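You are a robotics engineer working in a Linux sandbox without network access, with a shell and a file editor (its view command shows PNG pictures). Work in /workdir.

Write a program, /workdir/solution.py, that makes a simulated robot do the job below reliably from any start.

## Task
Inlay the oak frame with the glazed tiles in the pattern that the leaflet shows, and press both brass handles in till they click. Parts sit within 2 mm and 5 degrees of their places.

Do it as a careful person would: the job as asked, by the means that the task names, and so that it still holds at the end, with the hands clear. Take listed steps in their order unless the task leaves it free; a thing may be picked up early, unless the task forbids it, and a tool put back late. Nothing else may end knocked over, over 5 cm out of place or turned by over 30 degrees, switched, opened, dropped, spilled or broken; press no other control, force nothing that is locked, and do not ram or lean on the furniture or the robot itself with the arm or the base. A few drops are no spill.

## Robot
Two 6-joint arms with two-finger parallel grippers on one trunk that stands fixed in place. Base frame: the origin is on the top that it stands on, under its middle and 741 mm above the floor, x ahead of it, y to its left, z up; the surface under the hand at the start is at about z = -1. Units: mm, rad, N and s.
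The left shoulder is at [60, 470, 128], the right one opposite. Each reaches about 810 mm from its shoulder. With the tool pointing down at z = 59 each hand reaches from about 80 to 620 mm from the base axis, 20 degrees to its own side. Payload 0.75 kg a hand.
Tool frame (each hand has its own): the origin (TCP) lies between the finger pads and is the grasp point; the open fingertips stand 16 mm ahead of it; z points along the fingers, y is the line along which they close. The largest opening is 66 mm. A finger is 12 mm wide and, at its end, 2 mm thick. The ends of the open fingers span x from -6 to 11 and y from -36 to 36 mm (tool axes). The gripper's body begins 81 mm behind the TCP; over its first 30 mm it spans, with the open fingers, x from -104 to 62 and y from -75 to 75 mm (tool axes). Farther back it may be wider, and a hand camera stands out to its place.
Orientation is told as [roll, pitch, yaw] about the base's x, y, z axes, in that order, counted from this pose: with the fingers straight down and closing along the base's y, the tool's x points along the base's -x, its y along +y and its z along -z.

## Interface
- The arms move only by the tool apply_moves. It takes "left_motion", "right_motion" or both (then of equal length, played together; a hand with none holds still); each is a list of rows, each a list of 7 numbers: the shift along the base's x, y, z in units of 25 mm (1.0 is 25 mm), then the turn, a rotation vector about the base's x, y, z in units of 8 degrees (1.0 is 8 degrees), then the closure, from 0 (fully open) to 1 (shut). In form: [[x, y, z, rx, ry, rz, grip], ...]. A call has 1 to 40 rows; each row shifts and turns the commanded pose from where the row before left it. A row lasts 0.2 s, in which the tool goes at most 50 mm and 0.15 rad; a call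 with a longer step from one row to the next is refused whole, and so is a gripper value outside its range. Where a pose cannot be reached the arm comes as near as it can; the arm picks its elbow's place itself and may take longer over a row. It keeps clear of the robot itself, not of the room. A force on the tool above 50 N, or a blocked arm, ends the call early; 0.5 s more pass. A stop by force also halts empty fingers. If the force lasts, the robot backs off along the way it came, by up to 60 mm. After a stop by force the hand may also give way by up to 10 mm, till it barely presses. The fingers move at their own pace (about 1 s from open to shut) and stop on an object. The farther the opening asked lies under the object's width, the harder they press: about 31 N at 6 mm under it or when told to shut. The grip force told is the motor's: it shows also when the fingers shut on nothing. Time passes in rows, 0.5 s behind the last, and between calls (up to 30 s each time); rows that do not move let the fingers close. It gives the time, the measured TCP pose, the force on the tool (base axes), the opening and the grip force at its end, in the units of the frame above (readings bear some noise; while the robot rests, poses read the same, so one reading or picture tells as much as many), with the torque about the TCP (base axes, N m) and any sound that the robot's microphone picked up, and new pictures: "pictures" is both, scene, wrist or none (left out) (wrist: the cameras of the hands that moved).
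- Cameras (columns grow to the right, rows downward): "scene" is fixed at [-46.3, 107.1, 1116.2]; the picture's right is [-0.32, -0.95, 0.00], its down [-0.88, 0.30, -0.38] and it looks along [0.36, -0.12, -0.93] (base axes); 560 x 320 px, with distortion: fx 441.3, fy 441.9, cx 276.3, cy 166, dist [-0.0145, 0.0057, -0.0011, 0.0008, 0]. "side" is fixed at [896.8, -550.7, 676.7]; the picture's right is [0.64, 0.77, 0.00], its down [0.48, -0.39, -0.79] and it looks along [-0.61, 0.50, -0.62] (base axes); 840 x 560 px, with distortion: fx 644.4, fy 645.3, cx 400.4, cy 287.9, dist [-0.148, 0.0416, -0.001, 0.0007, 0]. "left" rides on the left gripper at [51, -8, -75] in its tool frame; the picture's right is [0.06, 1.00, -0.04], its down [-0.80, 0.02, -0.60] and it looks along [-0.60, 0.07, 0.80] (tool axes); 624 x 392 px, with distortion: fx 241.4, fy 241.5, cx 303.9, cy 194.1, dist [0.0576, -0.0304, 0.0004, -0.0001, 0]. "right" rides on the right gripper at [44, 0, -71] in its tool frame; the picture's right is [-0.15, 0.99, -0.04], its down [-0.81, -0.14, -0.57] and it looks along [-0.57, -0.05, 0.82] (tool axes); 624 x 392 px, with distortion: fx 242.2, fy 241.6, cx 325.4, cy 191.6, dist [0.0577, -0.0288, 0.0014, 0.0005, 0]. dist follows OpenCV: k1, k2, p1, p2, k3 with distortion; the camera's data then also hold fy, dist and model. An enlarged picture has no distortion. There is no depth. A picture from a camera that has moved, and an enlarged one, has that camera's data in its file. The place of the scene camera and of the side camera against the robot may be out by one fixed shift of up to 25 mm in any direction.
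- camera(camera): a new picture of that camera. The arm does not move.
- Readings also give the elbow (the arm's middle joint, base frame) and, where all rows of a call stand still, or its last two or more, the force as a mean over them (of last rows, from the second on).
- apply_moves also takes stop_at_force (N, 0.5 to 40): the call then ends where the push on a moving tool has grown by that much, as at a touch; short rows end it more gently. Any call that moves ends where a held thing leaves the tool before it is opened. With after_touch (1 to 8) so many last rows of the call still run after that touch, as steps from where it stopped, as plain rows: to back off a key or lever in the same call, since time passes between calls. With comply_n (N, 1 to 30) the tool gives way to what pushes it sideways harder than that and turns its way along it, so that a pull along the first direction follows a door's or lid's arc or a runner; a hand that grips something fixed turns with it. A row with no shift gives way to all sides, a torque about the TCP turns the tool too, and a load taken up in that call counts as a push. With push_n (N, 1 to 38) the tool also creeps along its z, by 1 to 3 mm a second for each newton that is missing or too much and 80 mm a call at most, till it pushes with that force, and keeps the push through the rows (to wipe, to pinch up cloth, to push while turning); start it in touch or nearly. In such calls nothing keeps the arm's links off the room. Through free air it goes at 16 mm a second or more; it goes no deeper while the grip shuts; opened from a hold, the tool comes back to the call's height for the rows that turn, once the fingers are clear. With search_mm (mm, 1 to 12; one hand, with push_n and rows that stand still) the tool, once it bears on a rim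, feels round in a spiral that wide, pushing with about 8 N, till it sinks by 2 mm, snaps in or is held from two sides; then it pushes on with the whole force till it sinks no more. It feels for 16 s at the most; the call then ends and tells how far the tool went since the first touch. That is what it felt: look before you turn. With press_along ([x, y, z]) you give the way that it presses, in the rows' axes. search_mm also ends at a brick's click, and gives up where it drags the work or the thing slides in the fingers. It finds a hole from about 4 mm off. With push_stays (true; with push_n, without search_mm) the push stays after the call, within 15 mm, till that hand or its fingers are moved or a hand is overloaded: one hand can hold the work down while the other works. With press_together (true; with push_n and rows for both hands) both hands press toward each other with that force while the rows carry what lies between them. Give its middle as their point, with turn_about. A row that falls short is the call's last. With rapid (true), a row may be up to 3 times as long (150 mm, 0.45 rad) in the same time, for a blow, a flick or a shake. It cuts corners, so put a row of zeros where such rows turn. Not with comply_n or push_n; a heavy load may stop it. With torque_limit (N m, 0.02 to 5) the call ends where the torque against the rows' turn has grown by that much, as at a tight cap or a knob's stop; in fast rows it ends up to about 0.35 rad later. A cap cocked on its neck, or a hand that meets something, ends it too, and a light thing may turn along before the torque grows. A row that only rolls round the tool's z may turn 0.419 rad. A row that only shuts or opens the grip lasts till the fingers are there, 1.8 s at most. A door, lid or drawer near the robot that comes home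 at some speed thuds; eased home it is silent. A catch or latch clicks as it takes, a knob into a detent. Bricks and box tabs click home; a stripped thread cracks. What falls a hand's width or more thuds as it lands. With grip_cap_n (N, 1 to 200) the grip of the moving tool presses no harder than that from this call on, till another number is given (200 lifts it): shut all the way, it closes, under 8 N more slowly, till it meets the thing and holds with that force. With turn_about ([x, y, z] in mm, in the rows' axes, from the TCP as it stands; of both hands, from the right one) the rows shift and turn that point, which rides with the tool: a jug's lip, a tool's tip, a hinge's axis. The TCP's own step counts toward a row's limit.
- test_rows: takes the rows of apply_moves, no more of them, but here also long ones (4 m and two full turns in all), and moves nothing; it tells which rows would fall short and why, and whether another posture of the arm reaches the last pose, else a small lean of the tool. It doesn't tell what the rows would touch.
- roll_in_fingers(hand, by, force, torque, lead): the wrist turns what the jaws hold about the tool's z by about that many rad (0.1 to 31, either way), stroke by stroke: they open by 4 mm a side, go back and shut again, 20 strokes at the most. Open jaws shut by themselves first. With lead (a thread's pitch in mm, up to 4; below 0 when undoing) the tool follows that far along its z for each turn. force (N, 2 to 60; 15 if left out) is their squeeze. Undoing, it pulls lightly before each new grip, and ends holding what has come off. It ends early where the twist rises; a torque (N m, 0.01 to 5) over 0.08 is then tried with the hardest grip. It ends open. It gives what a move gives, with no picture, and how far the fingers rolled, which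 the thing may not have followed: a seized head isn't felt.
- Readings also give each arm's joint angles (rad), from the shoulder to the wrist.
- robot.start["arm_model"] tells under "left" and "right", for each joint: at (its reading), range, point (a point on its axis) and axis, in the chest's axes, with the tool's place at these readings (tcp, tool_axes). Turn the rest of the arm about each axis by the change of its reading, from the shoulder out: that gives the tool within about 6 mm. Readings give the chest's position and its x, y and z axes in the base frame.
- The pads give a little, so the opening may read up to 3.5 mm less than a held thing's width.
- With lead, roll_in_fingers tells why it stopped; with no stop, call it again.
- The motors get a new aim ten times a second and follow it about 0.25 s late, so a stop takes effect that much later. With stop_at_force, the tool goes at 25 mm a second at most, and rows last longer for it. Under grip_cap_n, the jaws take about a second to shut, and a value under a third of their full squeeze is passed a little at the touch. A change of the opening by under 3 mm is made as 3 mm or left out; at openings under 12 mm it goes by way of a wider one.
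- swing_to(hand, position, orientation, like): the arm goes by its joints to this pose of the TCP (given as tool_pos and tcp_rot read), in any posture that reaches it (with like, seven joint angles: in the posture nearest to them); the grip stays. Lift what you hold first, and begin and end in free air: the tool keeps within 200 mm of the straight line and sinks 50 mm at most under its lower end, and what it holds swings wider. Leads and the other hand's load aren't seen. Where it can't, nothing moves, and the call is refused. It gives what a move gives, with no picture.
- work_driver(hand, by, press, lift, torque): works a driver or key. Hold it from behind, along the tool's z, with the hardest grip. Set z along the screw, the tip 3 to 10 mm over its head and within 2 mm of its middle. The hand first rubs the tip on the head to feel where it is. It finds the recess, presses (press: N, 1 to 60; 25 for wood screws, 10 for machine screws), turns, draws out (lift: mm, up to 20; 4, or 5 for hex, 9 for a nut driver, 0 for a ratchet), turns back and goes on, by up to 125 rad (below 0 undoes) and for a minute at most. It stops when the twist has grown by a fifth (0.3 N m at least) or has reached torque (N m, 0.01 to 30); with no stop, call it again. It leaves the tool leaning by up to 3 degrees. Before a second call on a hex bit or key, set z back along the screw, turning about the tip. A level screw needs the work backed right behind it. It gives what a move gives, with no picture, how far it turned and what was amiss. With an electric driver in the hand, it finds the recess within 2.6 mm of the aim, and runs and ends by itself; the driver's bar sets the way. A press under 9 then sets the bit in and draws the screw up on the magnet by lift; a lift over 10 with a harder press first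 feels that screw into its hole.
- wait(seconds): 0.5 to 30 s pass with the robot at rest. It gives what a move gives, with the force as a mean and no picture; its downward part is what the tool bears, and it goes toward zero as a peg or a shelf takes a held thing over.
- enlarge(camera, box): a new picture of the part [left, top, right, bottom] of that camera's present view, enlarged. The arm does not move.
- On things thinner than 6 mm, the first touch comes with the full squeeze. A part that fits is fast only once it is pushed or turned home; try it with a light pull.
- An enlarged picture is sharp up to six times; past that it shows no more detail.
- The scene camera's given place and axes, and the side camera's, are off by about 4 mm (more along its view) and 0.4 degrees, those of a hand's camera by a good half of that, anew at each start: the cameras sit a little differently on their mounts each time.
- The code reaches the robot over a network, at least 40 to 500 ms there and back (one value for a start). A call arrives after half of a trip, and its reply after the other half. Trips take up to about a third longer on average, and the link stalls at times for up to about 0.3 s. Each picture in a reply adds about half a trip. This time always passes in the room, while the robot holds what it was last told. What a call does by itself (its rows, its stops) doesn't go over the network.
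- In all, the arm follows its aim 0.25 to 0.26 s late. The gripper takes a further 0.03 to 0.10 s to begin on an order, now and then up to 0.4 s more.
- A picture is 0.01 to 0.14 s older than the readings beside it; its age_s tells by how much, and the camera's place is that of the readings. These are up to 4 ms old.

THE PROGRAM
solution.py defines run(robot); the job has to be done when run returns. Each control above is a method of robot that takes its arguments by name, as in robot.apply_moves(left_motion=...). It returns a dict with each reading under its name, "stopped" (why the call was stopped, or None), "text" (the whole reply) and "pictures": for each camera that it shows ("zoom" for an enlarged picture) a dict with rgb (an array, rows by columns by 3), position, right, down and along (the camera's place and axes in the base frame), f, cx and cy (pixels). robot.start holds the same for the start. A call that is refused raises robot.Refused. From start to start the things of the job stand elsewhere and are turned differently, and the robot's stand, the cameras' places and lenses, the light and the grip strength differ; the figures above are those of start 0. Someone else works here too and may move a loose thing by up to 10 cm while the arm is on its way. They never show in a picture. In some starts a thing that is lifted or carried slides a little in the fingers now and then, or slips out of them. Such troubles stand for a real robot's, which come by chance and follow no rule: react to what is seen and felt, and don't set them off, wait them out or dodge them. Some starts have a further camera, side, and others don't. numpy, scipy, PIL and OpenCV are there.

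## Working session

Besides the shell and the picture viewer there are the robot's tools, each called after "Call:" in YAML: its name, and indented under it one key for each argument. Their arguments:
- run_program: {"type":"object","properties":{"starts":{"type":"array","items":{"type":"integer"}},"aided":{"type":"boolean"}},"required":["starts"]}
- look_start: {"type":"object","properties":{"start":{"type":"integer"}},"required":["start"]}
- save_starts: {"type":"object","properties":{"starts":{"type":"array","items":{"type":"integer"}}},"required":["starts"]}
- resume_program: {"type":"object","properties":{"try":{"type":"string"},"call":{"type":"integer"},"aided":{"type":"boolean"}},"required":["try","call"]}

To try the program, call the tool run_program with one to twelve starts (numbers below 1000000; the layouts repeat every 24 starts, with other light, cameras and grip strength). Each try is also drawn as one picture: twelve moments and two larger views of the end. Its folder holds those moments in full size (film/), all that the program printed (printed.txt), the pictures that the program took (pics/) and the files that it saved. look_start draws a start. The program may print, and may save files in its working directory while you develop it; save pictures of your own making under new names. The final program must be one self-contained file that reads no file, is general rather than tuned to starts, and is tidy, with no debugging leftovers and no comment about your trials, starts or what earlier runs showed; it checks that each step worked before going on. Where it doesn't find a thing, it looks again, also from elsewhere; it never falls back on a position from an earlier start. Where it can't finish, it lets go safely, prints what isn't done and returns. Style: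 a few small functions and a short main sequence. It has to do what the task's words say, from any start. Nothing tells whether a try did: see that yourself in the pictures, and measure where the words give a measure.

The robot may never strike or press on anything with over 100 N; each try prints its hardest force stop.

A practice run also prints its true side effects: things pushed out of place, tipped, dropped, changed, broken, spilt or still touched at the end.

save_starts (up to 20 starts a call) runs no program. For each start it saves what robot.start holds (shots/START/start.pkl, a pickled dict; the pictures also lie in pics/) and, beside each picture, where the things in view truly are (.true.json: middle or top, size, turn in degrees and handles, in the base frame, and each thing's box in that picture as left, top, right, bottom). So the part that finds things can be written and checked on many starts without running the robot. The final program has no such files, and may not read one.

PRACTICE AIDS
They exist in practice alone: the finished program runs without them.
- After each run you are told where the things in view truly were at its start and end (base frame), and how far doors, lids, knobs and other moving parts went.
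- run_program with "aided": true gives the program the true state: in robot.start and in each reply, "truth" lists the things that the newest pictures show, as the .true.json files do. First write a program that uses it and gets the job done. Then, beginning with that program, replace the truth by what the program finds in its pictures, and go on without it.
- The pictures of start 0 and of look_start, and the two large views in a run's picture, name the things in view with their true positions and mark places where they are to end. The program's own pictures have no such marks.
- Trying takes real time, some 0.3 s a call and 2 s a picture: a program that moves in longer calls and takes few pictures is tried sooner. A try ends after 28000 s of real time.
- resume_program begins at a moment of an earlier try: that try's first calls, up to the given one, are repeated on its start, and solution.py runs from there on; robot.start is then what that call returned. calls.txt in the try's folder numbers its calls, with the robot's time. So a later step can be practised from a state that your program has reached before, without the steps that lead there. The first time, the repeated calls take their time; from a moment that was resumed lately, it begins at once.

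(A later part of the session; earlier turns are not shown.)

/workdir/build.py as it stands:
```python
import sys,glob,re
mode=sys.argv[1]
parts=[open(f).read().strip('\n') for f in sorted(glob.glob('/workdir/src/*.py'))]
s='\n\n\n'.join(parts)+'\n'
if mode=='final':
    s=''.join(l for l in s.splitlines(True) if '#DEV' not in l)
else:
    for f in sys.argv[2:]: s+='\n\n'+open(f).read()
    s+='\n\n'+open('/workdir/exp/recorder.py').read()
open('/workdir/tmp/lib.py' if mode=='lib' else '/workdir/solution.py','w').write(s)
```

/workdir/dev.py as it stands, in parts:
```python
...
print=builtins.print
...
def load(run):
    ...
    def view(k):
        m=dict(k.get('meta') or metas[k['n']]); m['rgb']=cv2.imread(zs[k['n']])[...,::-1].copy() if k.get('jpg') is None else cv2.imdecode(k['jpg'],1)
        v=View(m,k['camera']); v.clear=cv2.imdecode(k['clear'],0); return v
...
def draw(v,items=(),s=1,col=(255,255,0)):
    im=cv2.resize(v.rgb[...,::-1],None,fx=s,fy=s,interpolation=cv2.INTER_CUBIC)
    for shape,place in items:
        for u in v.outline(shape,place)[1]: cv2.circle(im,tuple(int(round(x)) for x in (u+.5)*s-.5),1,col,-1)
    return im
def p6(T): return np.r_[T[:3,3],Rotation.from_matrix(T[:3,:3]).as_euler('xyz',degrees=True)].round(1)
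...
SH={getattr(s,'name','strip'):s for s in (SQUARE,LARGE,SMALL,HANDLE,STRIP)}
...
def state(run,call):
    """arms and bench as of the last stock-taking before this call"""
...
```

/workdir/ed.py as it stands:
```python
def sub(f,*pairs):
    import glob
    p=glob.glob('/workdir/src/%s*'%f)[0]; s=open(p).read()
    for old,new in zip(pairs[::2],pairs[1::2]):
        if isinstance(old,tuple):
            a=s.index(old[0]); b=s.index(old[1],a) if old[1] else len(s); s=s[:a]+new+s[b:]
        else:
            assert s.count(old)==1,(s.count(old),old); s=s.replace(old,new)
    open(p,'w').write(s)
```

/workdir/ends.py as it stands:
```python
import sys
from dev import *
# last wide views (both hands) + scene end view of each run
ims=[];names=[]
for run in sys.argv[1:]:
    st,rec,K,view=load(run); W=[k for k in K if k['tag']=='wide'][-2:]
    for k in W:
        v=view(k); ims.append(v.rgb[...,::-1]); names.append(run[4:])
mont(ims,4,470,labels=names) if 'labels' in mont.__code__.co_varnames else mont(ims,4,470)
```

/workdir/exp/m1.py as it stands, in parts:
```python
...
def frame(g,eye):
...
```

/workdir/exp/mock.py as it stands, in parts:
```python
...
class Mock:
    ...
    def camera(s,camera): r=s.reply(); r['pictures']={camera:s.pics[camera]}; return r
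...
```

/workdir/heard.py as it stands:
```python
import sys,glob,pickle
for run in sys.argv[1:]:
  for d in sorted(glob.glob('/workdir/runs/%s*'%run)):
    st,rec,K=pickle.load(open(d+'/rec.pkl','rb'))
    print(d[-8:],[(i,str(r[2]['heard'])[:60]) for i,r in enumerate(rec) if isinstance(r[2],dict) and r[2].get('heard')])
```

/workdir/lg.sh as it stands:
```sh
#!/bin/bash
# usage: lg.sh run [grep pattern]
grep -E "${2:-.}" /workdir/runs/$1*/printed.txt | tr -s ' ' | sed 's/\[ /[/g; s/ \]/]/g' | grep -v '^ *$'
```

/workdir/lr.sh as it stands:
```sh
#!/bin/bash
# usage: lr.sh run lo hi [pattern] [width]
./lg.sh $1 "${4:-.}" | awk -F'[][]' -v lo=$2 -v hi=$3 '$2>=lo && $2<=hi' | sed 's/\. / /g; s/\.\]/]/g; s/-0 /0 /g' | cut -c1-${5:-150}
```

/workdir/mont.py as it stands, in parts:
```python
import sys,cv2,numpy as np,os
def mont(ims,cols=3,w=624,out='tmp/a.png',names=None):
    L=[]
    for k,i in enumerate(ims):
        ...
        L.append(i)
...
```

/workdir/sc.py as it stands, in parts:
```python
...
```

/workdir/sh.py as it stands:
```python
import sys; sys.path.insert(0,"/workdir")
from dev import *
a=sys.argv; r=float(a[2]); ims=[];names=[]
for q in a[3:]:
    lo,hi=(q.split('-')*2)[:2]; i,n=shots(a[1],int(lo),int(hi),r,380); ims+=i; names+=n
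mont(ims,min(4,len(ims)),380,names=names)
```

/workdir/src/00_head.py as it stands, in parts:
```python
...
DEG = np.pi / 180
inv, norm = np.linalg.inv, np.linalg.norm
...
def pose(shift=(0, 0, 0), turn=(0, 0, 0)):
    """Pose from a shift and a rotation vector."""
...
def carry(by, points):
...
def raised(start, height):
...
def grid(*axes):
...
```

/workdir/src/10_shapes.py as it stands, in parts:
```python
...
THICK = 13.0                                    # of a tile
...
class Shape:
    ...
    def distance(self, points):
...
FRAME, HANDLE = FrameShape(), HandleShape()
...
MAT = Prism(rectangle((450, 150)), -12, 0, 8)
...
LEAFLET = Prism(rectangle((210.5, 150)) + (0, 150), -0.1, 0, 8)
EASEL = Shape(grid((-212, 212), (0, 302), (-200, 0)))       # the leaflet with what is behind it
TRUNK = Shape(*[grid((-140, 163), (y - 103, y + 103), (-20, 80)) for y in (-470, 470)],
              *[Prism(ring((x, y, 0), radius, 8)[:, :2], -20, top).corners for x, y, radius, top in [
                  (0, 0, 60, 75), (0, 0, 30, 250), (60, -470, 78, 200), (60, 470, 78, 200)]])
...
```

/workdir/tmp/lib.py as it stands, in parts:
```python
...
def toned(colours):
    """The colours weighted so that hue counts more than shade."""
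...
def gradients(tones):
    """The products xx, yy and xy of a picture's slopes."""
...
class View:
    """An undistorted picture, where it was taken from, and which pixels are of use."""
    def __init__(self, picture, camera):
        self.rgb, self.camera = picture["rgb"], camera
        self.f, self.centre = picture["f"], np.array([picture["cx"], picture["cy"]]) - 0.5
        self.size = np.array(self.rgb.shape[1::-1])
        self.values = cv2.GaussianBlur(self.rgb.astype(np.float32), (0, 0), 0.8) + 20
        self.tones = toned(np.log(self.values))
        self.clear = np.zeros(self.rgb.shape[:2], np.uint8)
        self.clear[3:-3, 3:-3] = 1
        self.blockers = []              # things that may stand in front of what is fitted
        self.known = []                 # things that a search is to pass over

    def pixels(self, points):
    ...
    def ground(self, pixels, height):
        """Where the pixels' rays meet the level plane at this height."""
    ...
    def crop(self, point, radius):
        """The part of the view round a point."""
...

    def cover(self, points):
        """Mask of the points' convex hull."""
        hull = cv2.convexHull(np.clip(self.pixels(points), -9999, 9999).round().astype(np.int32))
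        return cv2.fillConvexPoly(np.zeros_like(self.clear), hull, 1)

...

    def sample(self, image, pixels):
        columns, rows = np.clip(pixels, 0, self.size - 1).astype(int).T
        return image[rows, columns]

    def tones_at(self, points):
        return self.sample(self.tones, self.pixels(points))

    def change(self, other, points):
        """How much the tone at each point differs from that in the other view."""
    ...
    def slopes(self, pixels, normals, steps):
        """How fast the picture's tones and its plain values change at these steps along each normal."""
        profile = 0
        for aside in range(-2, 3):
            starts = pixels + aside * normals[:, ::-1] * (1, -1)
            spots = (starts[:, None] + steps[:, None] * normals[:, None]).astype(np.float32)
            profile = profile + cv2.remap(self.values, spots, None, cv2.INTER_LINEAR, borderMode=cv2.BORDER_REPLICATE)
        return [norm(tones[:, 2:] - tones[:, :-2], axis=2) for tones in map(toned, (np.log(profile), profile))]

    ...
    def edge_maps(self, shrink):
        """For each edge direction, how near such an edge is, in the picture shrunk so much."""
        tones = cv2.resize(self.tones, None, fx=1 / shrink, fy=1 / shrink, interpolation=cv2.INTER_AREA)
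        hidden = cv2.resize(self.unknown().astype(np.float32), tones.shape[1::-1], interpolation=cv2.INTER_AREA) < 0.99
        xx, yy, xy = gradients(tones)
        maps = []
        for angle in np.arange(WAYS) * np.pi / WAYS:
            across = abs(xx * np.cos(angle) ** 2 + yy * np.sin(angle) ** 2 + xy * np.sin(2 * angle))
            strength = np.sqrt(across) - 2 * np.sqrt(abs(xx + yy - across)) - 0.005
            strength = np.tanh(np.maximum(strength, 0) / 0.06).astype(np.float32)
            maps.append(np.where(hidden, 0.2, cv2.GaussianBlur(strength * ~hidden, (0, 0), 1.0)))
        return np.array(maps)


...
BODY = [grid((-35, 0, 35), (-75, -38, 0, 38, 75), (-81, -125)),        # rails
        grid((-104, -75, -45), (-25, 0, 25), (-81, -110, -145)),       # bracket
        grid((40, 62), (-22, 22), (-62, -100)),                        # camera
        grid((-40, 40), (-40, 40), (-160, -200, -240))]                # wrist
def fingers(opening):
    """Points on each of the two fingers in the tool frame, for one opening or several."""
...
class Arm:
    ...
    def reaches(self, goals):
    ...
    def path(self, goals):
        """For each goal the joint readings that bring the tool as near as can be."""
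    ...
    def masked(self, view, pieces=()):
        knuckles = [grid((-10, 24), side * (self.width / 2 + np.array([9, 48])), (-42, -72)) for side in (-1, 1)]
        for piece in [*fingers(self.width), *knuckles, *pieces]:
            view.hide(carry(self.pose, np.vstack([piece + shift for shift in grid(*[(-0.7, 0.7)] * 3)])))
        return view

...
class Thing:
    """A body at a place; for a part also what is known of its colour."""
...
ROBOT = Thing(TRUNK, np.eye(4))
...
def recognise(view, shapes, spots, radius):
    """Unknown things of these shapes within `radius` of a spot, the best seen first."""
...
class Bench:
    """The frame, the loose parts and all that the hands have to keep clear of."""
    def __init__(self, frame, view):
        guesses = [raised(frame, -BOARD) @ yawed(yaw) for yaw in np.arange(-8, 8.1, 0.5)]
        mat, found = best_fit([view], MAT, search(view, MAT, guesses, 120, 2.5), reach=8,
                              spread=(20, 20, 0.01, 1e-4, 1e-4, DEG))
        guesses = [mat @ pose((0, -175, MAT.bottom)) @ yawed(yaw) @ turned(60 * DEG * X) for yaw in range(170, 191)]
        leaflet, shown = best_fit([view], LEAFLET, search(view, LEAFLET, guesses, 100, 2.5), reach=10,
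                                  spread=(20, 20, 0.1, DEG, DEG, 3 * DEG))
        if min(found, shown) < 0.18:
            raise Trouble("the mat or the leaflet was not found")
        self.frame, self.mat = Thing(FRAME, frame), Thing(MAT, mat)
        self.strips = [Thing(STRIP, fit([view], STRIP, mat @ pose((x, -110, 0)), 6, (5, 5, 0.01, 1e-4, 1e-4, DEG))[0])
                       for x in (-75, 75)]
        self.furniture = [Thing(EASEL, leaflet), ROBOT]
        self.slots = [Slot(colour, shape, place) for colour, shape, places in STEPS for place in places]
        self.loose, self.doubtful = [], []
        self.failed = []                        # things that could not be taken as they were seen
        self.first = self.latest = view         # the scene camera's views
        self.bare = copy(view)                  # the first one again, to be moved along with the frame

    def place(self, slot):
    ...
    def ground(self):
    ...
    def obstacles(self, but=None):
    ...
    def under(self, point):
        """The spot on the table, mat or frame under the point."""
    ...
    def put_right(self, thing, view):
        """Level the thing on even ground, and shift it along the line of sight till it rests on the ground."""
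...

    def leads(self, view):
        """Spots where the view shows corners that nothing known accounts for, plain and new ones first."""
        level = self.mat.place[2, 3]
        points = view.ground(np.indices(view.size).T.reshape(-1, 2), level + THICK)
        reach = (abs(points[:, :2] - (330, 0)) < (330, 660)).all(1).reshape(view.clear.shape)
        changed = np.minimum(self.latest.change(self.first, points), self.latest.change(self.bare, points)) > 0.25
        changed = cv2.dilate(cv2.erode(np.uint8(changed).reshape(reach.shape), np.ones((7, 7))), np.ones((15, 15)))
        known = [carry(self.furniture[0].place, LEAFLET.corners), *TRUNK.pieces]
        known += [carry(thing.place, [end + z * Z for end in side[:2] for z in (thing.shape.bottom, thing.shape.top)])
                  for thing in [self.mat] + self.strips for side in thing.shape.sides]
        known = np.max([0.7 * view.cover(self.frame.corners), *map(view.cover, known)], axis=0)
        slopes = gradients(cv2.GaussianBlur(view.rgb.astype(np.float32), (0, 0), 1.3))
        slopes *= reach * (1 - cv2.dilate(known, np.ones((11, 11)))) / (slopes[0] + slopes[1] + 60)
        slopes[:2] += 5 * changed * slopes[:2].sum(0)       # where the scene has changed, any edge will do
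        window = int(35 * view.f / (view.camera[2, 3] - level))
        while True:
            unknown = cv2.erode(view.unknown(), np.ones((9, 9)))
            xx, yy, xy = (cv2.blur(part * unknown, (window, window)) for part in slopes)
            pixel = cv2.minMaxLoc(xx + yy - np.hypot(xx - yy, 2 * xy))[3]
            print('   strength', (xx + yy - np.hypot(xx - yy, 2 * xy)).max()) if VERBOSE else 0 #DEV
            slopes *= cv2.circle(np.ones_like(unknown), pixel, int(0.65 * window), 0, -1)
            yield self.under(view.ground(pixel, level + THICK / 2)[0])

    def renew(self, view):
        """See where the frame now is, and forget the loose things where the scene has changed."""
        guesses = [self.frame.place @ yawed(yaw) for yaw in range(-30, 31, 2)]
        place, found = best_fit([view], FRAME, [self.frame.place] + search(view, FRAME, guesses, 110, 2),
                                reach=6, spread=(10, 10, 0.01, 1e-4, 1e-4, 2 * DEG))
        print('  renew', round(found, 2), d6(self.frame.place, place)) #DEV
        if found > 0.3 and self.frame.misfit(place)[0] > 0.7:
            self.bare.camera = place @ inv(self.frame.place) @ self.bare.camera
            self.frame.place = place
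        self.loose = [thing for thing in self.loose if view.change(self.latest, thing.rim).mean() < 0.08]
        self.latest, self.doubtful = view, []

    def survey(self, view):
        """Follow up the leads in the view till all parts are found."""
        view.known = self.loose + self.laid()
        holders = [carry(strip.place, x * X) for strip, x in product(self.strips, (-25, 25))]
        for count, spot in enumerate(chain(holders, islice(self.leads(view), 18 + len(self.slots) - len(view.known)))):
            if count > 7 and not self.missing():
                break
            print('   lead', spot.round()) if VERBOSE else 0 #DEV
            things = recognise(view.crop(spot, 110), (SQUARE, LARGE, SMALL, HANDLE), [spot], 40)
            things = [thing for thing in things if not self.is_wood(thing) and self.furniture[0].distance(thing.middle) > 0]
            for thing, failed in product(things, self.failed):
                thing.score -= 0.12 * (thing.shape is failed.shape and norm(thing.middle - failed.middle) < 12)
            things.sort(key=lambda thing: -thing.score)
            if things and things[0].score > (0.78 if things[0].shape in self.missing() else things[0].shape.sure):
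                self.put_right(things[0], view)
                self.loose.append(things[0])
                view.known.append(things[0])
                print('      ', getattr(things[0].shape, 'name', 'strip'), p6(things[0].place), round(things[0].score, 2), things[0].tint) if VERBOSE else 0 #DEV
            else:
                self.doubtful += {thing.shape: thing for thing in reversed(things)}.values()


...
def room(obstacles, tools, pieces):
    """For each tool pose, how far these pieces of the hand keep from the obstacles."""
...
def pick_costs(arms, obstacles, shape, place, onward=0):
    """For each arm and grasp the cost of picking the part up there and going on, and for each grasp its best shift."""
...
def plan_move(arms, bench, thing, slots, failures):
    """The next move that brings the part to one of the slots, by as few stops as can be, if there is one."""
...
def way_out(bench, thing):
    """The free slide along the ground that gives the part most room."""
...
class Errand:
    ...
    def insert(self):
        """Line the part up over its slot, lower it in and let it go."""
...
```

```bash
cd /workdir && python3 - <<'E'
from ed import sub
sub('20','''        self.tones = toned(np.log(self.values))
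''','',
'''        self.values = cv2.GaussianBlur(self.rgb.astype(np.float32), (0, 0), 0.8) + 20
''','''        self.values = cv2.GaussianBlur((np.uint16(self.rgb) + 20) * 200, (0, 0), 0.8)
''',
('    def cover(self, points):','    def sample'),'''    def halved(self):
        cx, cy = (self.centre + 0.5) / 2
        rgb, clear = (cv2.resize(image, None, fx=0.5, fy=0.5) for image in (self.rgb, self.clear))
        small = View({"rgb": rgb, "f": self.f / 2, "cx": cx, "cy": cy}, self.camera)
        small.clear, small.known = clear, self.known
        return small

    def cover(self, pieces, margin=0):
        """Mask of the convex hulls of these sets of points, widened by so many pixels."""
        mask = np.zeros_like(self.clear)
        for points in pieces:
            cv2.fillConvexPoly(mask, cv2.convexHull(np.int32(self.pixels(points).clip(-9999, 9999).round())), 1)
        return cv2.dilate(mask, np.ones((2 * margin + 1,) * 2))

    def unknown(self):
        """Mask of the clear pixels that no known thing accounts for; on a tile's top there may be something new."""
        bodies = self.cover(carry(thing.place, piece) for thing in self.known for piece in thing.shape.pieces)
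        tops = self.cover(thing.core for thing in self.known if thing.shape is not HANDLE)
        return self.clear & ~cv2.dilate(bodies & ~tops, np.ones((7, 7)))

''',
'return self.sample(self.tones, self.pixels(points))','return toned(np.log(self.sample(self.values, self.pixels(points))))',
'        profile = 0\n','        profile = 0.0\n',
'''        tones = cv2.resize(self.tones, None, fx=1 / shrink, fy=1 / shrink, interpolation=cv2.INTER_AREA)
        hidden = cv2.resize(self.unknown().astype(np.float32), tones.shape[1::-1], interpolation=cv2.INTER_AREA) < 0.99
        xx, yy, xy = gradients(tones)
''','''        values, unknown = (cv2.resize(image, None, fx=1 / shrink, fy=1 / shrink, interpolation=cv2.INTER_AREA)
                           for image in (self.values, 255 * self.unknown()))
        (xx, yy, xy), hidden = gradients(toned(np.log(values))), unknown < 253
''')
sub('30',('        for piece in [*fingers(self.width), *knuckles','        return view'),'''        leeway = grid(*[(-0.7, 0.7)] * 3)[:, None]
        view.clear &= ~view.cover([carry(self.pose, np.vstack(piece + leeway))
                                   for piece in [*fingers(self.width), *knuckles, *pieces]], 2)
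''')
sub('50',('    def leads(self, view):','    def renew'),'''    def leads(self, view):
        """Spots where the view shows corners that nothing known accounts for, plain and new ones first."""
        level = self.mat.place[2, 3]
        points = view.ground(2 * np.indices(view.size // 2).T.reshape(-1, 2), level + THICK)
        reach = (abs(points[:, :2] - (330, 0)) < (330, 660)).all(1)
        changed = np.minimum(self.latest.change(self.first, points), self.latest.change(self.bare, points)) > 0.25
        reach, changed = (cv2.resize(np.uint8(mask).reshape(view.size[::-1] // 2), view.size) for mask in (reach, changed))
        changed = cv2.dilate(cv2.erode(changed, np.ones((5, 5))), np.ones((9, 9)))
        fixed = [carry(thing.place, [end + z * Z for end in side[:2] for z in (thing.shape.bottom, thing.shape.top)])
                 for thing in [self.mat] + self.strips for side in thing.shape.sides]
        reach &= ~view.cover([carry(self.easel.place, LEAFLET.corners), *TRUNK.pieces, *fixed], 3)
        slopes = gradients(cv2.GaussianBlur(np.float32(view.rgb), (0, 0), 0.5))
        slopes *= reach / (slopes[0] + slopes[1] + 200) / (1 + 2 * view.cover([self.frame.corners], 3))
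        slopes[:2] += 5 * changed * slopes[:2].sum(0)       # where the scene has changed, any edge will do
        window = int(35 * view.f / (view.camera[2, 3] - level))
        while True:
            slopes *= view.unknown()
            xx, yy, xy = (cv2.blur(part, (window, window)) for part in slopes)
            pixel = cv2.minMaxLoc(xx + yy - np.hypot(xx - yy, 2 * xy))[3]
            print('   strength', (xx + yy - np.hypot(xx - yy, 2 * xy)).max()) if VERBOSE else 0 #DEV
            slopes *= cv2.circle(np.ones_like(reach), pixel, int(0.65 * window), 0, -1)
            yield self.under(view.ground(pixel, level + THICK / 2)[0])

''','self.leads(view)','self.leads(view.halved())',
'''        self.frame, self.mat = Thing(FRAME, frame), Thing(MAT, mat)
''','''        self.frame, self.mat, self.easel = Thing(FRAME, frame), Thing(MAT, mat), Thing(EASEL, leaflet)
''','self.furniture = [Thing(EASEL, leaflet), ROBOT]','self.furniture = [self.easel, ROBOT]','self.furniture[0].distance','self.easel.distance')
E
grep -n "\.hide(\|\.cover(\|\.tones\b" src/* exp/mock.py dev.py | cut -c1-120;  OMP_NUM_THREADS=1 python3 exp/t_mem.py; OMP_NUM_THREADS=1 python3 exp/t_survey.py 020_start72 020_start73 020_start75 020_start80 020_start81 020_start85 | grep -v renew
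```

```text
src/20_vision.py:73:        bodies = self.cover(carry(thing.place, piece) for thing in self.known for piece in thing.sha
src/20_vision.py:74:        tops = self.cover(thing.core for thing in self.known if thing.shape is not HANDLE)
src/30_arm.py:188:        view.clear &= ~view.cover([carry(self.pose, np.vstack(piece + leeway))
src/50_bench.py:201:        reach &= ~view.cover([carry(self.easel.place, LEAFLET.corners), *TRUNK.pieces, *fixed], 3)
src/50_bench.py:203:        slopes *= reach / (slopes[0] + slopes[1] + 200) / (1 + 2 * view.cover([self.frame.corners], 
import 100 99 0.4
scan 190 174 1.2
bench 197 190 1.6
  renew 0.96 [-0.   0.1  0.   0.   0.   0. ]
renew 278 222 3.0
lead 366 312 3.5
lead 366 312 3.5
survey 366 232 37.1
19
  plan 1 left cost 42.0 pick [482.6  20.3  19.   -7.  -10.9  15. ] [ 0.   0.  -5.6] put [282.2 230.2  17.1 -17.2  -7.6 -42.6]
plan 366 233 39.5
way 366 233 39.7
```

```bash
cd /workdir && cat > tr.sh <<'E'
#!/bin/bash
for d in runs/$1*; do s=$(basename $d); echo "== $s $(./lg.sh $s ' real ' | cut -c1-40)"; ./lg.sh $s 'TROUBLE|Not done|Stopped|Error' | sed "s/TROUBLE //; s/stopped in row//; s/the commanded.*\[/[/; s/'//g" | cut -c1-130; done
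E
chmod +x tr.sh; ./tr.sh 021
```

```text
== 021_start100 [1249] real 1460 cpu 125
[291] a square is not where it was seen [approach, inspect]
== 021_start101 [1546] real 2285 cpu 284
[1058] a handle is not where it was seen [approach, draw_out, look_over, inspect]
[1100] the handle was not gripped well [pick]
[1135] a handle is not where it was seen [approach, draw_out, look_over, inspect]
[1170] a handle is not where it was seen [approach, draw_out, look_over, inspect]
[1205] a handle is not where it was seen [approach, draw_out, look_over, inspect]
[1245] a handle is not where it was seen [approach, draw_out, look_over, inspect]
[1279] a handle is not where it was seen [approach, draw_out, look_over, inspect]
[1316] a handle is not where it was seen [approach, draw_out, look_over, inspect]
[1364] a handle is not where it was seen [approach, draw_out, look_over, inspect]
[1402] a handle is not where it was seen [approach, draw_out, look_over, inspect]
[1437] a handle is not where it was seen [approach, draw_out, look_over, inspect]
[1471] a handle is not where it was seen [approach, draw_out, look_over, inspect]
[1509] a handle is not where it was seen [approach, draw_out, look_over, inspect]
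[1546] a handle is not where it was seen [approach, draw_out, look_over, inspect]
 TROUBLES.append(1); assert len(TROUBLES) < MAXT #DEV
AssertionError
== 021_start102 
== 021_start103 
== 021_start106 [1281] real 1521 cpu 148
[873] a small triangle is not where it was seen [approach, inspect]
[956] the small triangle was not gripped well [pick]
== 021_start107 
== 021_start108 [1521] real 2122 cpu 387
[787] the left arm was stopped:  16 (left hand): the held thing left the tool; [insert, bring, go, follow, send]
[824] a large triangle is not where it was seen [approach, draw_out, look_over, inspect]
[849] a large triangle is not where it was seen [look_over, inspect]
== 021_start110 
== 021_start115 
== 021_start116 [1979] real 5501 cpu 2282
[474] a square is not where it was seen [look_over, inspect]
[552] a square is not where it was seen [look_over, inspect]
[630] a square is not where it was seen [look_over, inspect]
[1175] a small triangle is not where it was seen [look_over, inspect]
[1244] a small triangle is not where it was seen [look_over, inspect]
[1322] a small triangle is not where it was seen [look_over, inspect]
[1408] the small triangle was not gripped well [pick]
[1486] a small triangle is not where it was seen [look_over, inspect]
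[1564] a small triangle is not where it was seen [look_over, inspect]
[1642] a small triangle is not where it was seen [look_over, inspect]
[1720] a small triangle is not where it was seen [look_over, inspect]
[1815] a small triangle is not where it was seen [approach, inspect]
[1901] a small triangle is not where it was seen [approach, inspect]
[1979] a small triangle is not where it was seen [look_over, inspect]
 TROUBLES.append(1); assert len(TROUBLES) < MAXT #DEV
AssertionError
== 021_start119 [1259] real 1556 cpu 124
== 021_start98 [1222] real 1438 cpu 117
```

```bash
cd /workdir && python3 - <<'E'
from ed import sub
sub('50','''        self.first = self.latest = view         # the scene camera's views
        self.bare = copy(view)                  # the first''','''        self.first = self.latest = view.halved()
        self.bare = copy(self.first)            # the scene camera's first''','first one again, to be','first view, to be',
'''        self.loose = [thing for thing in self.loose if view.change(self.latest, thing.rim).mean() < 0.08]
        self.latest, self.doubtful = view, []
''','''        before, self.latest, self.doubtful = self.latest, view.halved(), []
        self.loose = [thing for thing in self.loose if before.change(self.latest, thing.rim).mean() < 0.07]
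''')
E
OMP_NUM_THREADS=1 python3 -u exp/t_survey.py 020_start72 020_start73 020_start75 020_start80 020_start81 020_start85 021_start116 021_start101 | grep -v renew; python3 sc.py 021_start101 400,580,-180,180,2 1100; cp tmp/a.png tmp/c.png;  python3 sc.py 021_start116 0,620,-620,620,1 1330; python3 mont.py 2 940 tmp/c.png tmp/a.png
```

```text
t72 35 27s 20 [] bha93/94 bha82/92 | DOUBT bha75/105 wla76/63
t73 36 29s 21 [] bha107/94 bha119/95 rsq88 | DOUBT rsm66/98 wla67/86 wla70/90 wsq76/90
t80 31 25s 20 [] bha88 bha101/95 | DOUBT 
t75 42 33s 18 ['large triangle', 'square'] bha96 bha90/102 rsm90 rsq85/21 tsq87 tsq85/20 | DOUBT tsq75/30 wsq67/33 yla72
t81 27 21s 20 [] bha94/74 bha91/103 rsm89/96 rsq83/15 | DOUBT 
t85 42 31s 18 ['small triangle', 'square'] bha116/95 bha84 yla89/17 tsq86/16 | DOUBT 
116 42 31s 20 ['square'] bha100/64 bha84 rsm85/27 rsm86/88 tsq89/15 | DOUBT rsm70/90 wla66/20 wla72/90
101 39 29s 20 [] bha82 bha110/124 | DOUBT rsm66/87 rsm68/91 wla71/89 wla73/88
```

View /workdir/tmp/a.png

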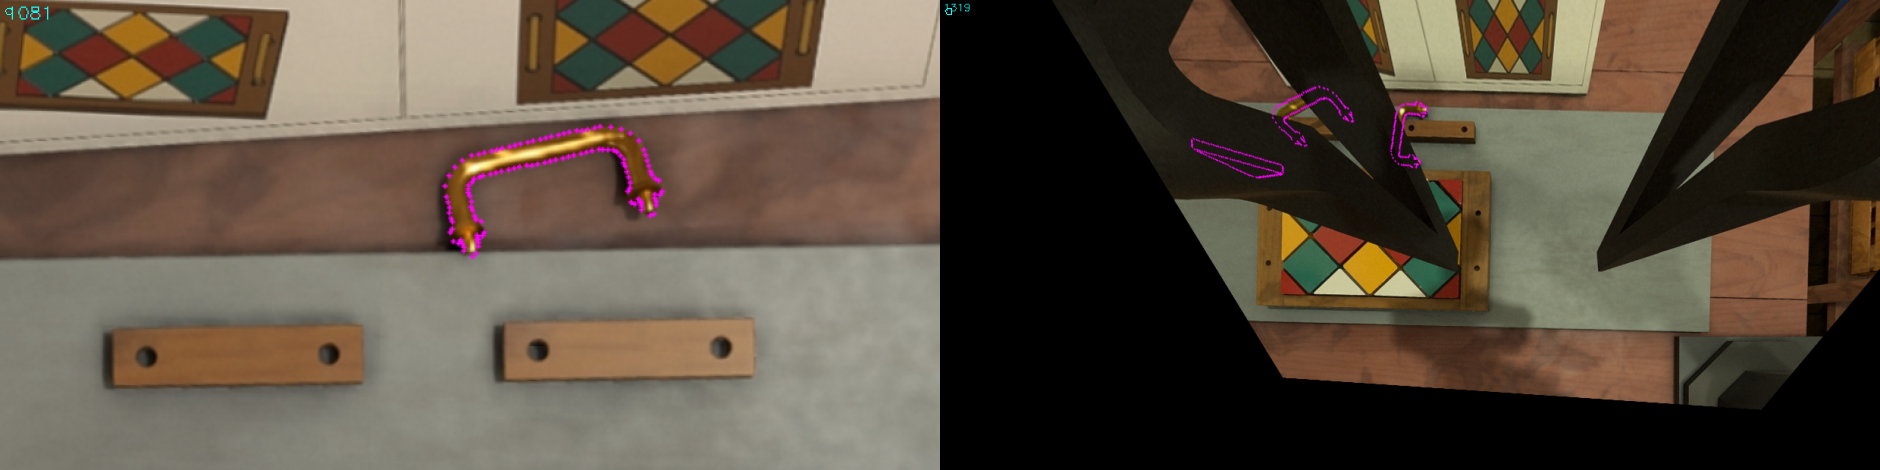

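```bash
cd /workdir && ./lr.sh 021_start101 1035 1290 'NEXT|plan|slid|gripped|inspect' 140 | grep -v TROUBLE; python3 sc.py 021_start101 400,580,-140,160,1.5 1000 1081 1125 1160 1200 1240 1310 1540
```

```text
[1041] NEXT brass handle [507.8 -30.9 21 124 0.8 93.3] [0.4 0.87]
[1046] inspect r 0.85 [506.4 -27.2 20.7 124.3 -0.1 93.6] [-0.4 -0.8 1.4 0 0 0] [0.46 0.87]
[1053] slide [-59.77 5.23 0] [527.4 -25.1 26.9 0 -24.5 60.2] [0.7 1 3.5]
[1054] slid [-35.4 -15.8 -0.2 -0.4 -1.1 -2.5] [17 7.8 -1.6]
[1081] NEXT brass handle [497.8 -33.1 21.7 108.9 -1.6 103.1] [0.39 0.86]
[1084] inspect r 0.86 [495.9 -34.9 22.3 107.3 0.4 102.6] [2.9 3.2 -7.3 0 0 0] [0.42 0.9]
[1084] plan 1 right cost 41.6 pick [521.4 -40.1 22.4 -20.7 0.4 102.6] [0 -3 -1.75] put [335.9 -219.8 24.3 -33 0 45]
[1087] inspect r 0.92 [498.7 -34.9 22 108.1 -0.5 103.3] [0.6 3.2 -5.3 0 0 0] [0.43 0.9]
[1087] plan 1 right cost 40.1 pick [521.1 -26.2 21.8 -19.9 -0.5 103.3] [0 -3 -1.75] put [345.8 -209.9 24.3 -33 0 45]
[1098] gripped [-1.82 -0.77 -2.4] 18.2 8.7 [-2.3 0.7 10.1]
[1100] Trying again: the handle was not gripped well
[1122] NEXT brass handle [498.6 -28.8 19.3 95 0 101] [0.38 0.8]
[1125] inspect r 0.85 [501.6 -30.8 6.8 95 0 100.6] [0 0 0.1 0.3 0.4 -0] [0.36 0.87]
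[1130] slide [-65.68 17.6 0] [527.6 -25.7 27.5 -0.3 -24.6 30] [2.9 2.7 7.3]
[1131] slid [-42.2 -4 -1 -0.6 -0.7 -2.7] [15.3 9.4 -1.2]
[1157] NEXT brass handle [499.6 -27.2 18.8 64.6 -0.5 100.6] [0.38 0.86]
[1160] inspect r 0.89 [501.5 -30.2 8.2 95 0 100.3] [0 0 -0.2 -0.5 -0.8 0] [0.43 0.89]
[1165] slide [-64 0 0] [527.2 -26.6 27.1 0 -24.3 59.8] [0.6 0.3 3]
[1166] slid [-48.2 -12.5 -1.2 0 -0.5 -1.5] [13.5 8.2 -1.4]
[1192] NEXT brass handle [502.9 -25.5 19.3 60.2 -2.3 100] [0.36 0.87]
[1195] inspect r 0.88 [505 -27.9 7.8 95 0 98.9] [0 0 -0.2 0 -0.7 -0] [0.42 0.91]
[1200] slide [-68 0 0] [529.7 -23.1 27.8 0 -24.4 30] [-6.6 -6.2 3.3]
[1201] slid [-51.9 -11.9 -1.5 0.1 -0.6 -1.6] [14.5 10.3 -0.4]
[1227] NEXT brass handle [501.2 -24.6 20.9 51.2 2.9 97.6] [0.47 0.94]
[1230] inspect r 0.94 [502.6 -31.7 19.1 95 0 97.6] [2 4.8 -10.4 -0.8 -0.9 0] [0.42 0.9]
[1230] plan 1 right cost 23.6 pick [528.6 -32.8 24.7 17.2 7.6 -80] [0 -3 0] put [230.4 -204.8 24.9 17.2 7.6 92.4]
[1233] inspect r 0.77 [504.2 -25.6 5 89.7 5.2 97] [0 0 0 0 0 0] [0.42 0.93]
[1240] slide [-67.74 -5.93 0] [530.3 -21.5 28 0.2 -24.6 30] [0.5 0.6 3.7]
[1241] slid [-53.5 -16 -0.8 -0.1 -0.5 -1.6] [14.1 10.7 -1.6]
[1267] NEXT brass handle [499.7 -24.6 21 74.7 -4 99.9] [0.36 0.77]
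[1270] inspect r 0.93 [503 -27.1 7.3 95 0 97.8] [0 0 -0.1 -0.4 -0.5 -0] [0.42 0.91]
[1274] slide [-66.97 11.81 0] [528.3 -22.7 27.5 0.2 -24.5 29.9] [2 2.1 4.1]
[1275] slid [-50.6 -1.3 -1.9 -0.1 -0.3 -1.7] [13.5 10 -1.6]
```

View /workdir/tmp/a.png

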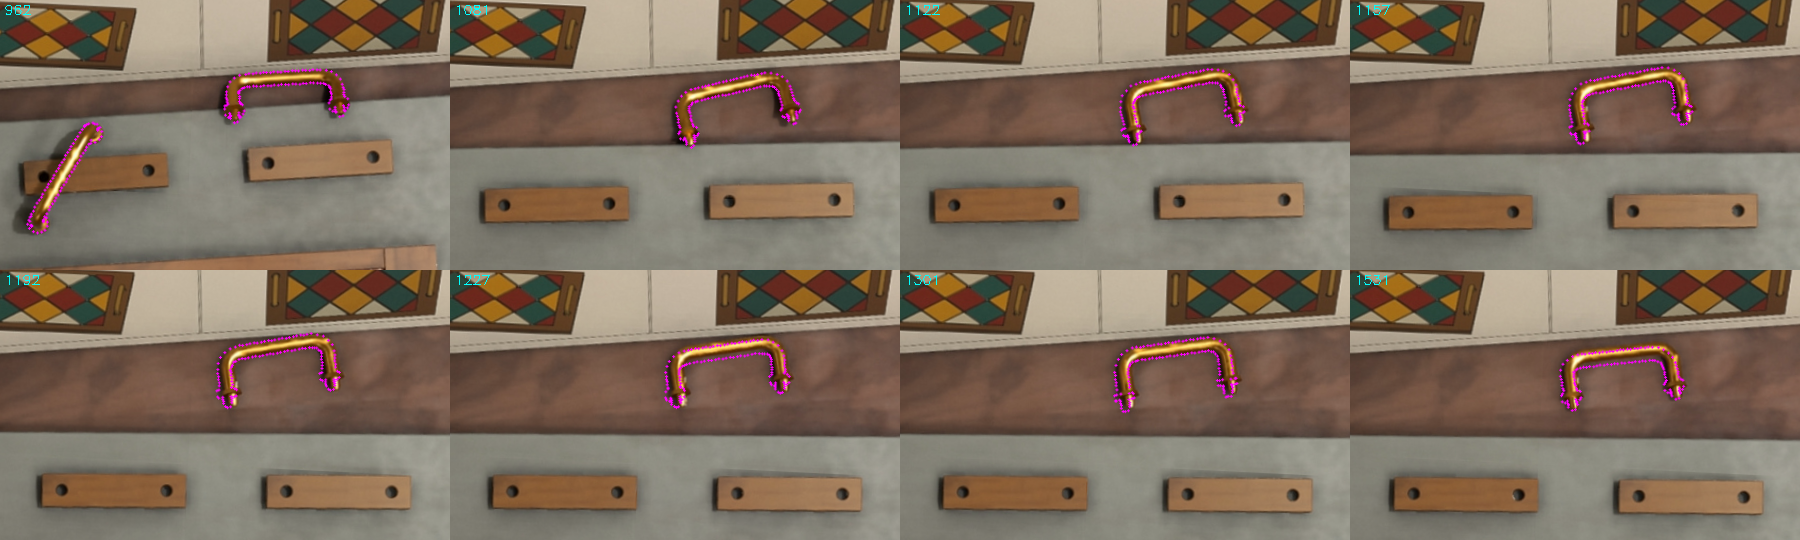

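```bash
cd /workdir && cat > exp/t_why.py <<'E'
import sys; sys.path.insert(0,"/workdir")
from dev import *
run,call=sys.argv[1],int(sys.argv[2])
st,rec,K,view=load(run); arms,b=state(run,call); k=[k for k in K if k['tag']=='inspect' and k['call']<=call][-1]
sh=SH[k['shape']]; t=min([t for t in b.loose if t.shape is sh],key=lambda t:norm(t.place[:3,3]-k['place'][:3,3])); t.place=k['place']; b.put_right(t,view(k))
b.loose=[q for q in b.loose if q is t or norm(q.middle-t.middle)<100 and q.shape is not sh]
print(p6(t.place),'mat',p6(b.mat.place),'easel',p6(b.easel.place),'gap easel',b.easel.distance(t.core).min().round(1),'mat',b.mat.distance(t.core).min().round(1))
ob=b.obstacles(but=t); tools=t.place@sh.grasps; tilt=np.arccos(-tools[:,2,2].clip(-1,1))
for a in arms:
    f=(tilt<66*DEG); n=[f.sum()]
    f&=a.reaches(tools); n.append(f.sum()); f&=a.reaches(raised(tools,55)); n.append(f.sum())
    f&=room(ob,tools,BODY)>2; n.append(f.sum()); f&=room(ob,tools,[p-45*Z for p in BODY[1::2]])>2; n.append(f.sum())
    shifts = grid([0], (0, -3, 3), sh.depth * np.array([0, -0.25, -0.5, -0.8]))
    g=np.array([room(ob, tools[f] @ pose(s), fingers(sh.widths[f] + 10)) for s in shifts]).max(0) if f.any() else []
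    print(a.name,np.array(n),np.sort(g)[::-1][:8].round(1))
print(np.isfinite(pick_costs(arms,ob,sh,t.place)[0]).sum(1)); plan_move(arms,b,t,[s for s in b.slots if s.shape is sh and not s.filled],0); print(way_out(b,t))
E
python3 exp/t_why.py 021_start101 1046; python3 sh.py 021_start101 70 1046
```

```text
[506.4 -27.2  20.7 124.3  -0.1  93.6] mat [359.2  12.6  12.4   0.   -0.   93.3] easel [533.1  25.1   0.5  60.7  -0.4 -86.6] gap easel 7.4 mat 3.0
left [420  16  16   8   8] [-2.3 -2.3 -3.1 -3.1 -3.1 -3.1 -3.2 -3.2]
right [420  39  37  20  20] [-1.1 -1.1 -1.5 -1.5 -1.6 -1.6 -1.7 -1.7]
[0 0]
[-59.77   5.23   0.  ]
```

View /workdir/tmp/a.png

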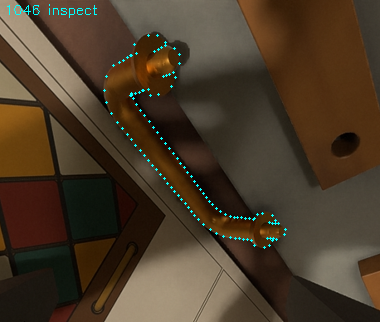

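```bash
cd /workdir && ./lr.sh 021_start116 440 720 'NEXT|plan|slid|gripped|inspect' 140 | grep -v TROUBLE; ./lr.sh 021_start116 1060 1980 'NEXT|plan|slid|gripped|inspect|SEAT' 120 | grep -v TROUBLE | sed 's/red small triangle//'; python3 sc.py 021_start116 -20,620,-620,620,1.1 86
```

```text
[441] gripped [0.23 -0.17 -0.26] 49.6 50.0 [-0.1 -2.3 0.8]
[469] NEXT teal square [513.8 -337.2 12 22.2 15.8 -82.3] [0.39 0.32]
[549] NEXT teal square [404.8 -435.6 17 -87.2 82.1 92.1] [0.3 0.23]
[627] NEXT teal square [151.5 -377.5 3.5 -0.1 0 0] [-0.02 0.15]
[705] NEXT teal square [496.5 425 16.6 24.5 2.5 73.3] [-0.51 0.24]
[710] inspect l 0.81 [502.3 430.4 2.2 11.9 7.3 71.8] [0.1 0 -0.3 0 0 0] [-0.52 0.24]
[710] plan 0 left cost 3.8 pick [506.6 428.5 24.7 -11.9 -7.3 -108.2] [0 0 0] put [344.7 116.1 35.9 0 0 -46.5]
[713] inspect l 0.99 [506.5 432.7 2.9 20 5.1 72.1] [-1.3 -1.6 -3.8 0 0 0] [-0.56 0.22]
[713] plan 0 left cost 3.8 pick [513.5 429 24.5 -20 -5.1 -107.9] [0 0 0] put [340 116.2 35.9 0 0 -136.5]
[1084] SEAT  at [-104 66] 0.81 0.49 [0.1 0.6 0.3 -0.7 -0.1 -0] F0.99 [1 -0.9 -0.2]|F0.97 [-1.1 1 -0.5]
[1084] NEXT  [252.9 -140 4.2 0 0 65.8] [0.48 0.18]
[1089] inspect r 0.98 [255.2 -140.5 4.1 0 0 66.1] [0.6 -1.1 2.8 -2.2 -1.1 -0] [0.96 0.32]
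[1089] plan 0 right cost 5.9 pick [257.5 -135.5 26.3 0 8 66.1] [0 0 0] put [361.4 -65.8 35.3 0 8 -136.5]
[1092] inspect r 0.98 [254.1 -141.6 4.1 0 0 66.7] [-0.4 -0.3 2.2 0.9 2 -0] [0.83 0.23]
[1092] plan 0 right cost 5.3 pick [256.3 -136.6 26.2 0 8 66.7] [0 0 0] put [361.4 -65.8 35.3 0 8 -136.5]
[1097] gripped [-0.22 0.27 0.16] 20.3 21.4 [-0.4 -0.6 3]
[1121] SEAT  at [-104 -66] 0.51 0.78 [0 -0.3 0.7 -0.6 -0.2 -0.8] F0.98 [1 0.8 0.1]|F0.96 [-1.2 1.7 -1.
[1121] NEXT  [485.8 221.1 4.6 0 0 134.9] [0.94 0.34]
[1126] inspect l 0.98 [485.1 224 4.2 0 0 135.1] [-0.1 -0.6 -1.6 -0.6 2.1 0] [0.99 0.37]
[1126] plan 0 left cost 2.5 pick [487.5 221.7 27 0 0 -44.9] [0 0 0] put [237 146.7 35.9 0 0 -136.5]
[1129] inspect l 0.98 [484.7 223.3 6.5 6.6 3.2 134.6] [0.9 -0.8 -3.2 0 0 0] [0.72 0.22]
[1129] plan 0 left cost 2.3 pick [488 223.6 29.3 -6.6 -3.2 -45.4] [0 0 0] put [237 146.7 35.9 0 0 -136.5]
[1141] gripped [0.41 -0.38 0.75] 20.3 21.4 [-0.6 -0.3 0.8]
[1170] SEAT  at [104 66] 0.66 0.47 [0 -0.4 0.3 0.8 0.2 -0.3] F0.99 [-0.3 -0.3 0]|F0.99 [-1.1 -1.1 -1]
[1170] NEXT  [237.5 -558.6 -2.9 -24.2 8.2 -58] [0.14 0.44]
[1241] NEXT  [537.1 187.9 -7.8 0 0.1 -134.3] [0.34 0.25]
[1319] NEXT  [199.5 -529.3 5.9 27.1 24 -40.3] [0.16 0.41]
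[1397] NEXT  [236.7 -557.7 -0.5 -24.3 8.4 -57.8] [0.14 0.44]
[1400] inspect r 0.71 [233.4 -579.7 8.2 100.4 -8.7 179] [-0.5 0.6 1.9 0 0 0] [0.16 0.45]
[1400] plan 2 right cost 16.1 pick [239 -570.5 22.4 -10.4 8.7 -1] [0 0 0] put [268.1 -182.2 28.4 42 0 45]
[1406] gripped [-0.03 0.23 -0.17] 4.9 13.0 [2.6 -0.4 -1.8]
[1408] Trying again: the small triangle was not gripped well
[1483] NEXT  [111.7 -616.5 3 86.1 5.2 -53.9] [0.04 0.19]
[1561] NEXT  [270.5 -594.4 -6.9 0 0 53.4] [0.38 0.7]
[1639] NEXT  [236.5 -557.7 -0.5 -26.5 9.6 -58.8] [0.14 0.44]
[1717] NEXT  [470.3 -396.3 0.4 -75.8 -59.7 166] [-0.05 0.17]
[1807] NEXT  [542.1 191.3 -11.1 1.7 8.4 -133.8] [0.31 0.26]
[1812] inspect l 0.84 [548 194.6 19.7 54.9 -11.2 -146.2] [0 0 0 0 0 0] [0.35 0.28]
[1812] plan 1 left cost 10.8 pick [542.5 213.3 32 -54.9 11.2 33.8] [0 0 0] put [123.3 66.8 14.8 0 0 -0]
[1890] NEXT  [115.4 660 1.6 87.7 -3.8 -119.4] [0.03 0.18]
[1895] inspect l 0.77 [120.5 662.6 -5.3 -13.1 -9.1 134.3] [-1.2 -1.1 4.2 0 0 0] [0.14 0.52]
[1895] plan 0 left cost 5.2 pick [114.1 662.2 16.4 -13 6.5 130.7] [0 0 0] put [376.1 140 34.4 0 16 -46.5]
[1898] inspect l 0.79 [162.1 662.5 -6.7 -94.9 52.1 80.5] [0 0 0 0 0 0] [0.14 0.53]
[1898] plan 2 left cost 15.2 pick [155.3 668.8 11.2 -3 -0.8 84.4] [0 0 0] put [341.1 253.8 28.6 42.3 -5.9 -50.4]
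[1976] NEXT  [550.3 -542.9 3.2 17 24.6 -119] [0.49 0.82]
```

View /workdir/tmp/a.png

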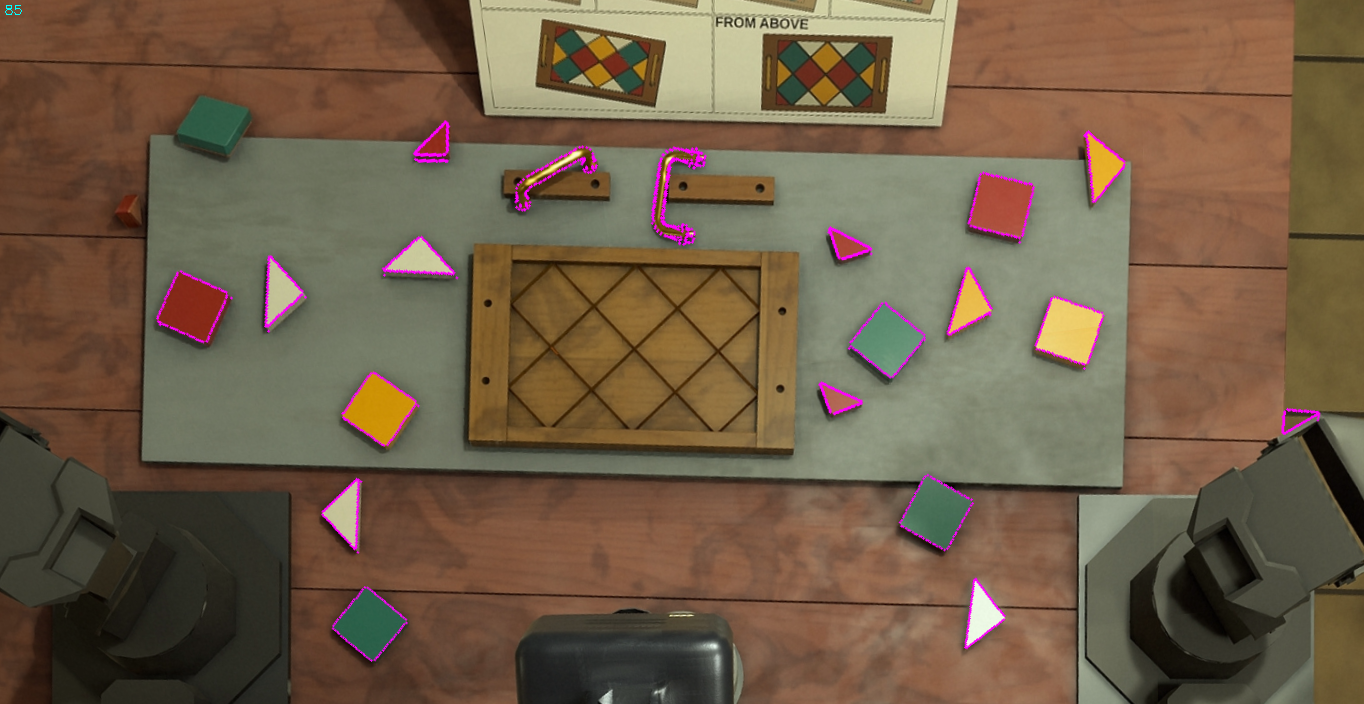

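```bash
cd /workdir && cat > exp/t_rec.py <<'E'
import sys; sys.path.insert(0,"/workdir")
from dev import *
import dev
ims=[];names=[]
for a in sys.argv[1:]:
    run,x,y,sh=a.split(':'); sh=[s for n,s in SH.items() if n.startswith(sh)][0]
    st,rec,K,view=load(run); v=view([k for k in K if k['tag']=='scan'][0]); b=Bench(K[0]['frame'],v)
    spot=b.under(np.array([float(x),float(y),0])); c=v.crop(spot,110)
    T=recognise(c,[sh],[spot],40); print(a,spot[2].round(),[(round(float(t.score),2),p6(t.place).round().astype(int).tolist()) for t in T[:3]])
    c=v.crop(spot,45); ims.append(draw(c,[(sh,t.place) for t in T[:1]],380/c.size[0])); names.append(a[9:])
mont(ims,min(5,len(ims)),380,names=names)
E
python3 exp/t_rec.py 021_start116:498:429:sq 021_start116:428:509:sm 021_start108:318:508:sm 021_start119:214:461:sm
```

```text
021_start116:498:429:sq 4.0 []
021_start116:428:509:sm -8.0 [(0.66, [421, 494, 5, 11, 16, 136]), (0.59, [423, 498, -2, -22, 16, 5])]
021_start108:318:508:sm -7.0 [(0.79, [319, 515, 3, -84, 44, -179]), (0.79, [318, 501, 3, -96, -41, 2]), (0.78, [318, 515, 3, -84, 40, -177])]
021_start119:214:461:sm -6.0 [(0.9, [224, 461, -1, -39, -32, 2]), (0.61, [223, 449, 2, -88, -39, -5]), (0.58, [223, 463, -6, -8, -13, -8])]
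```

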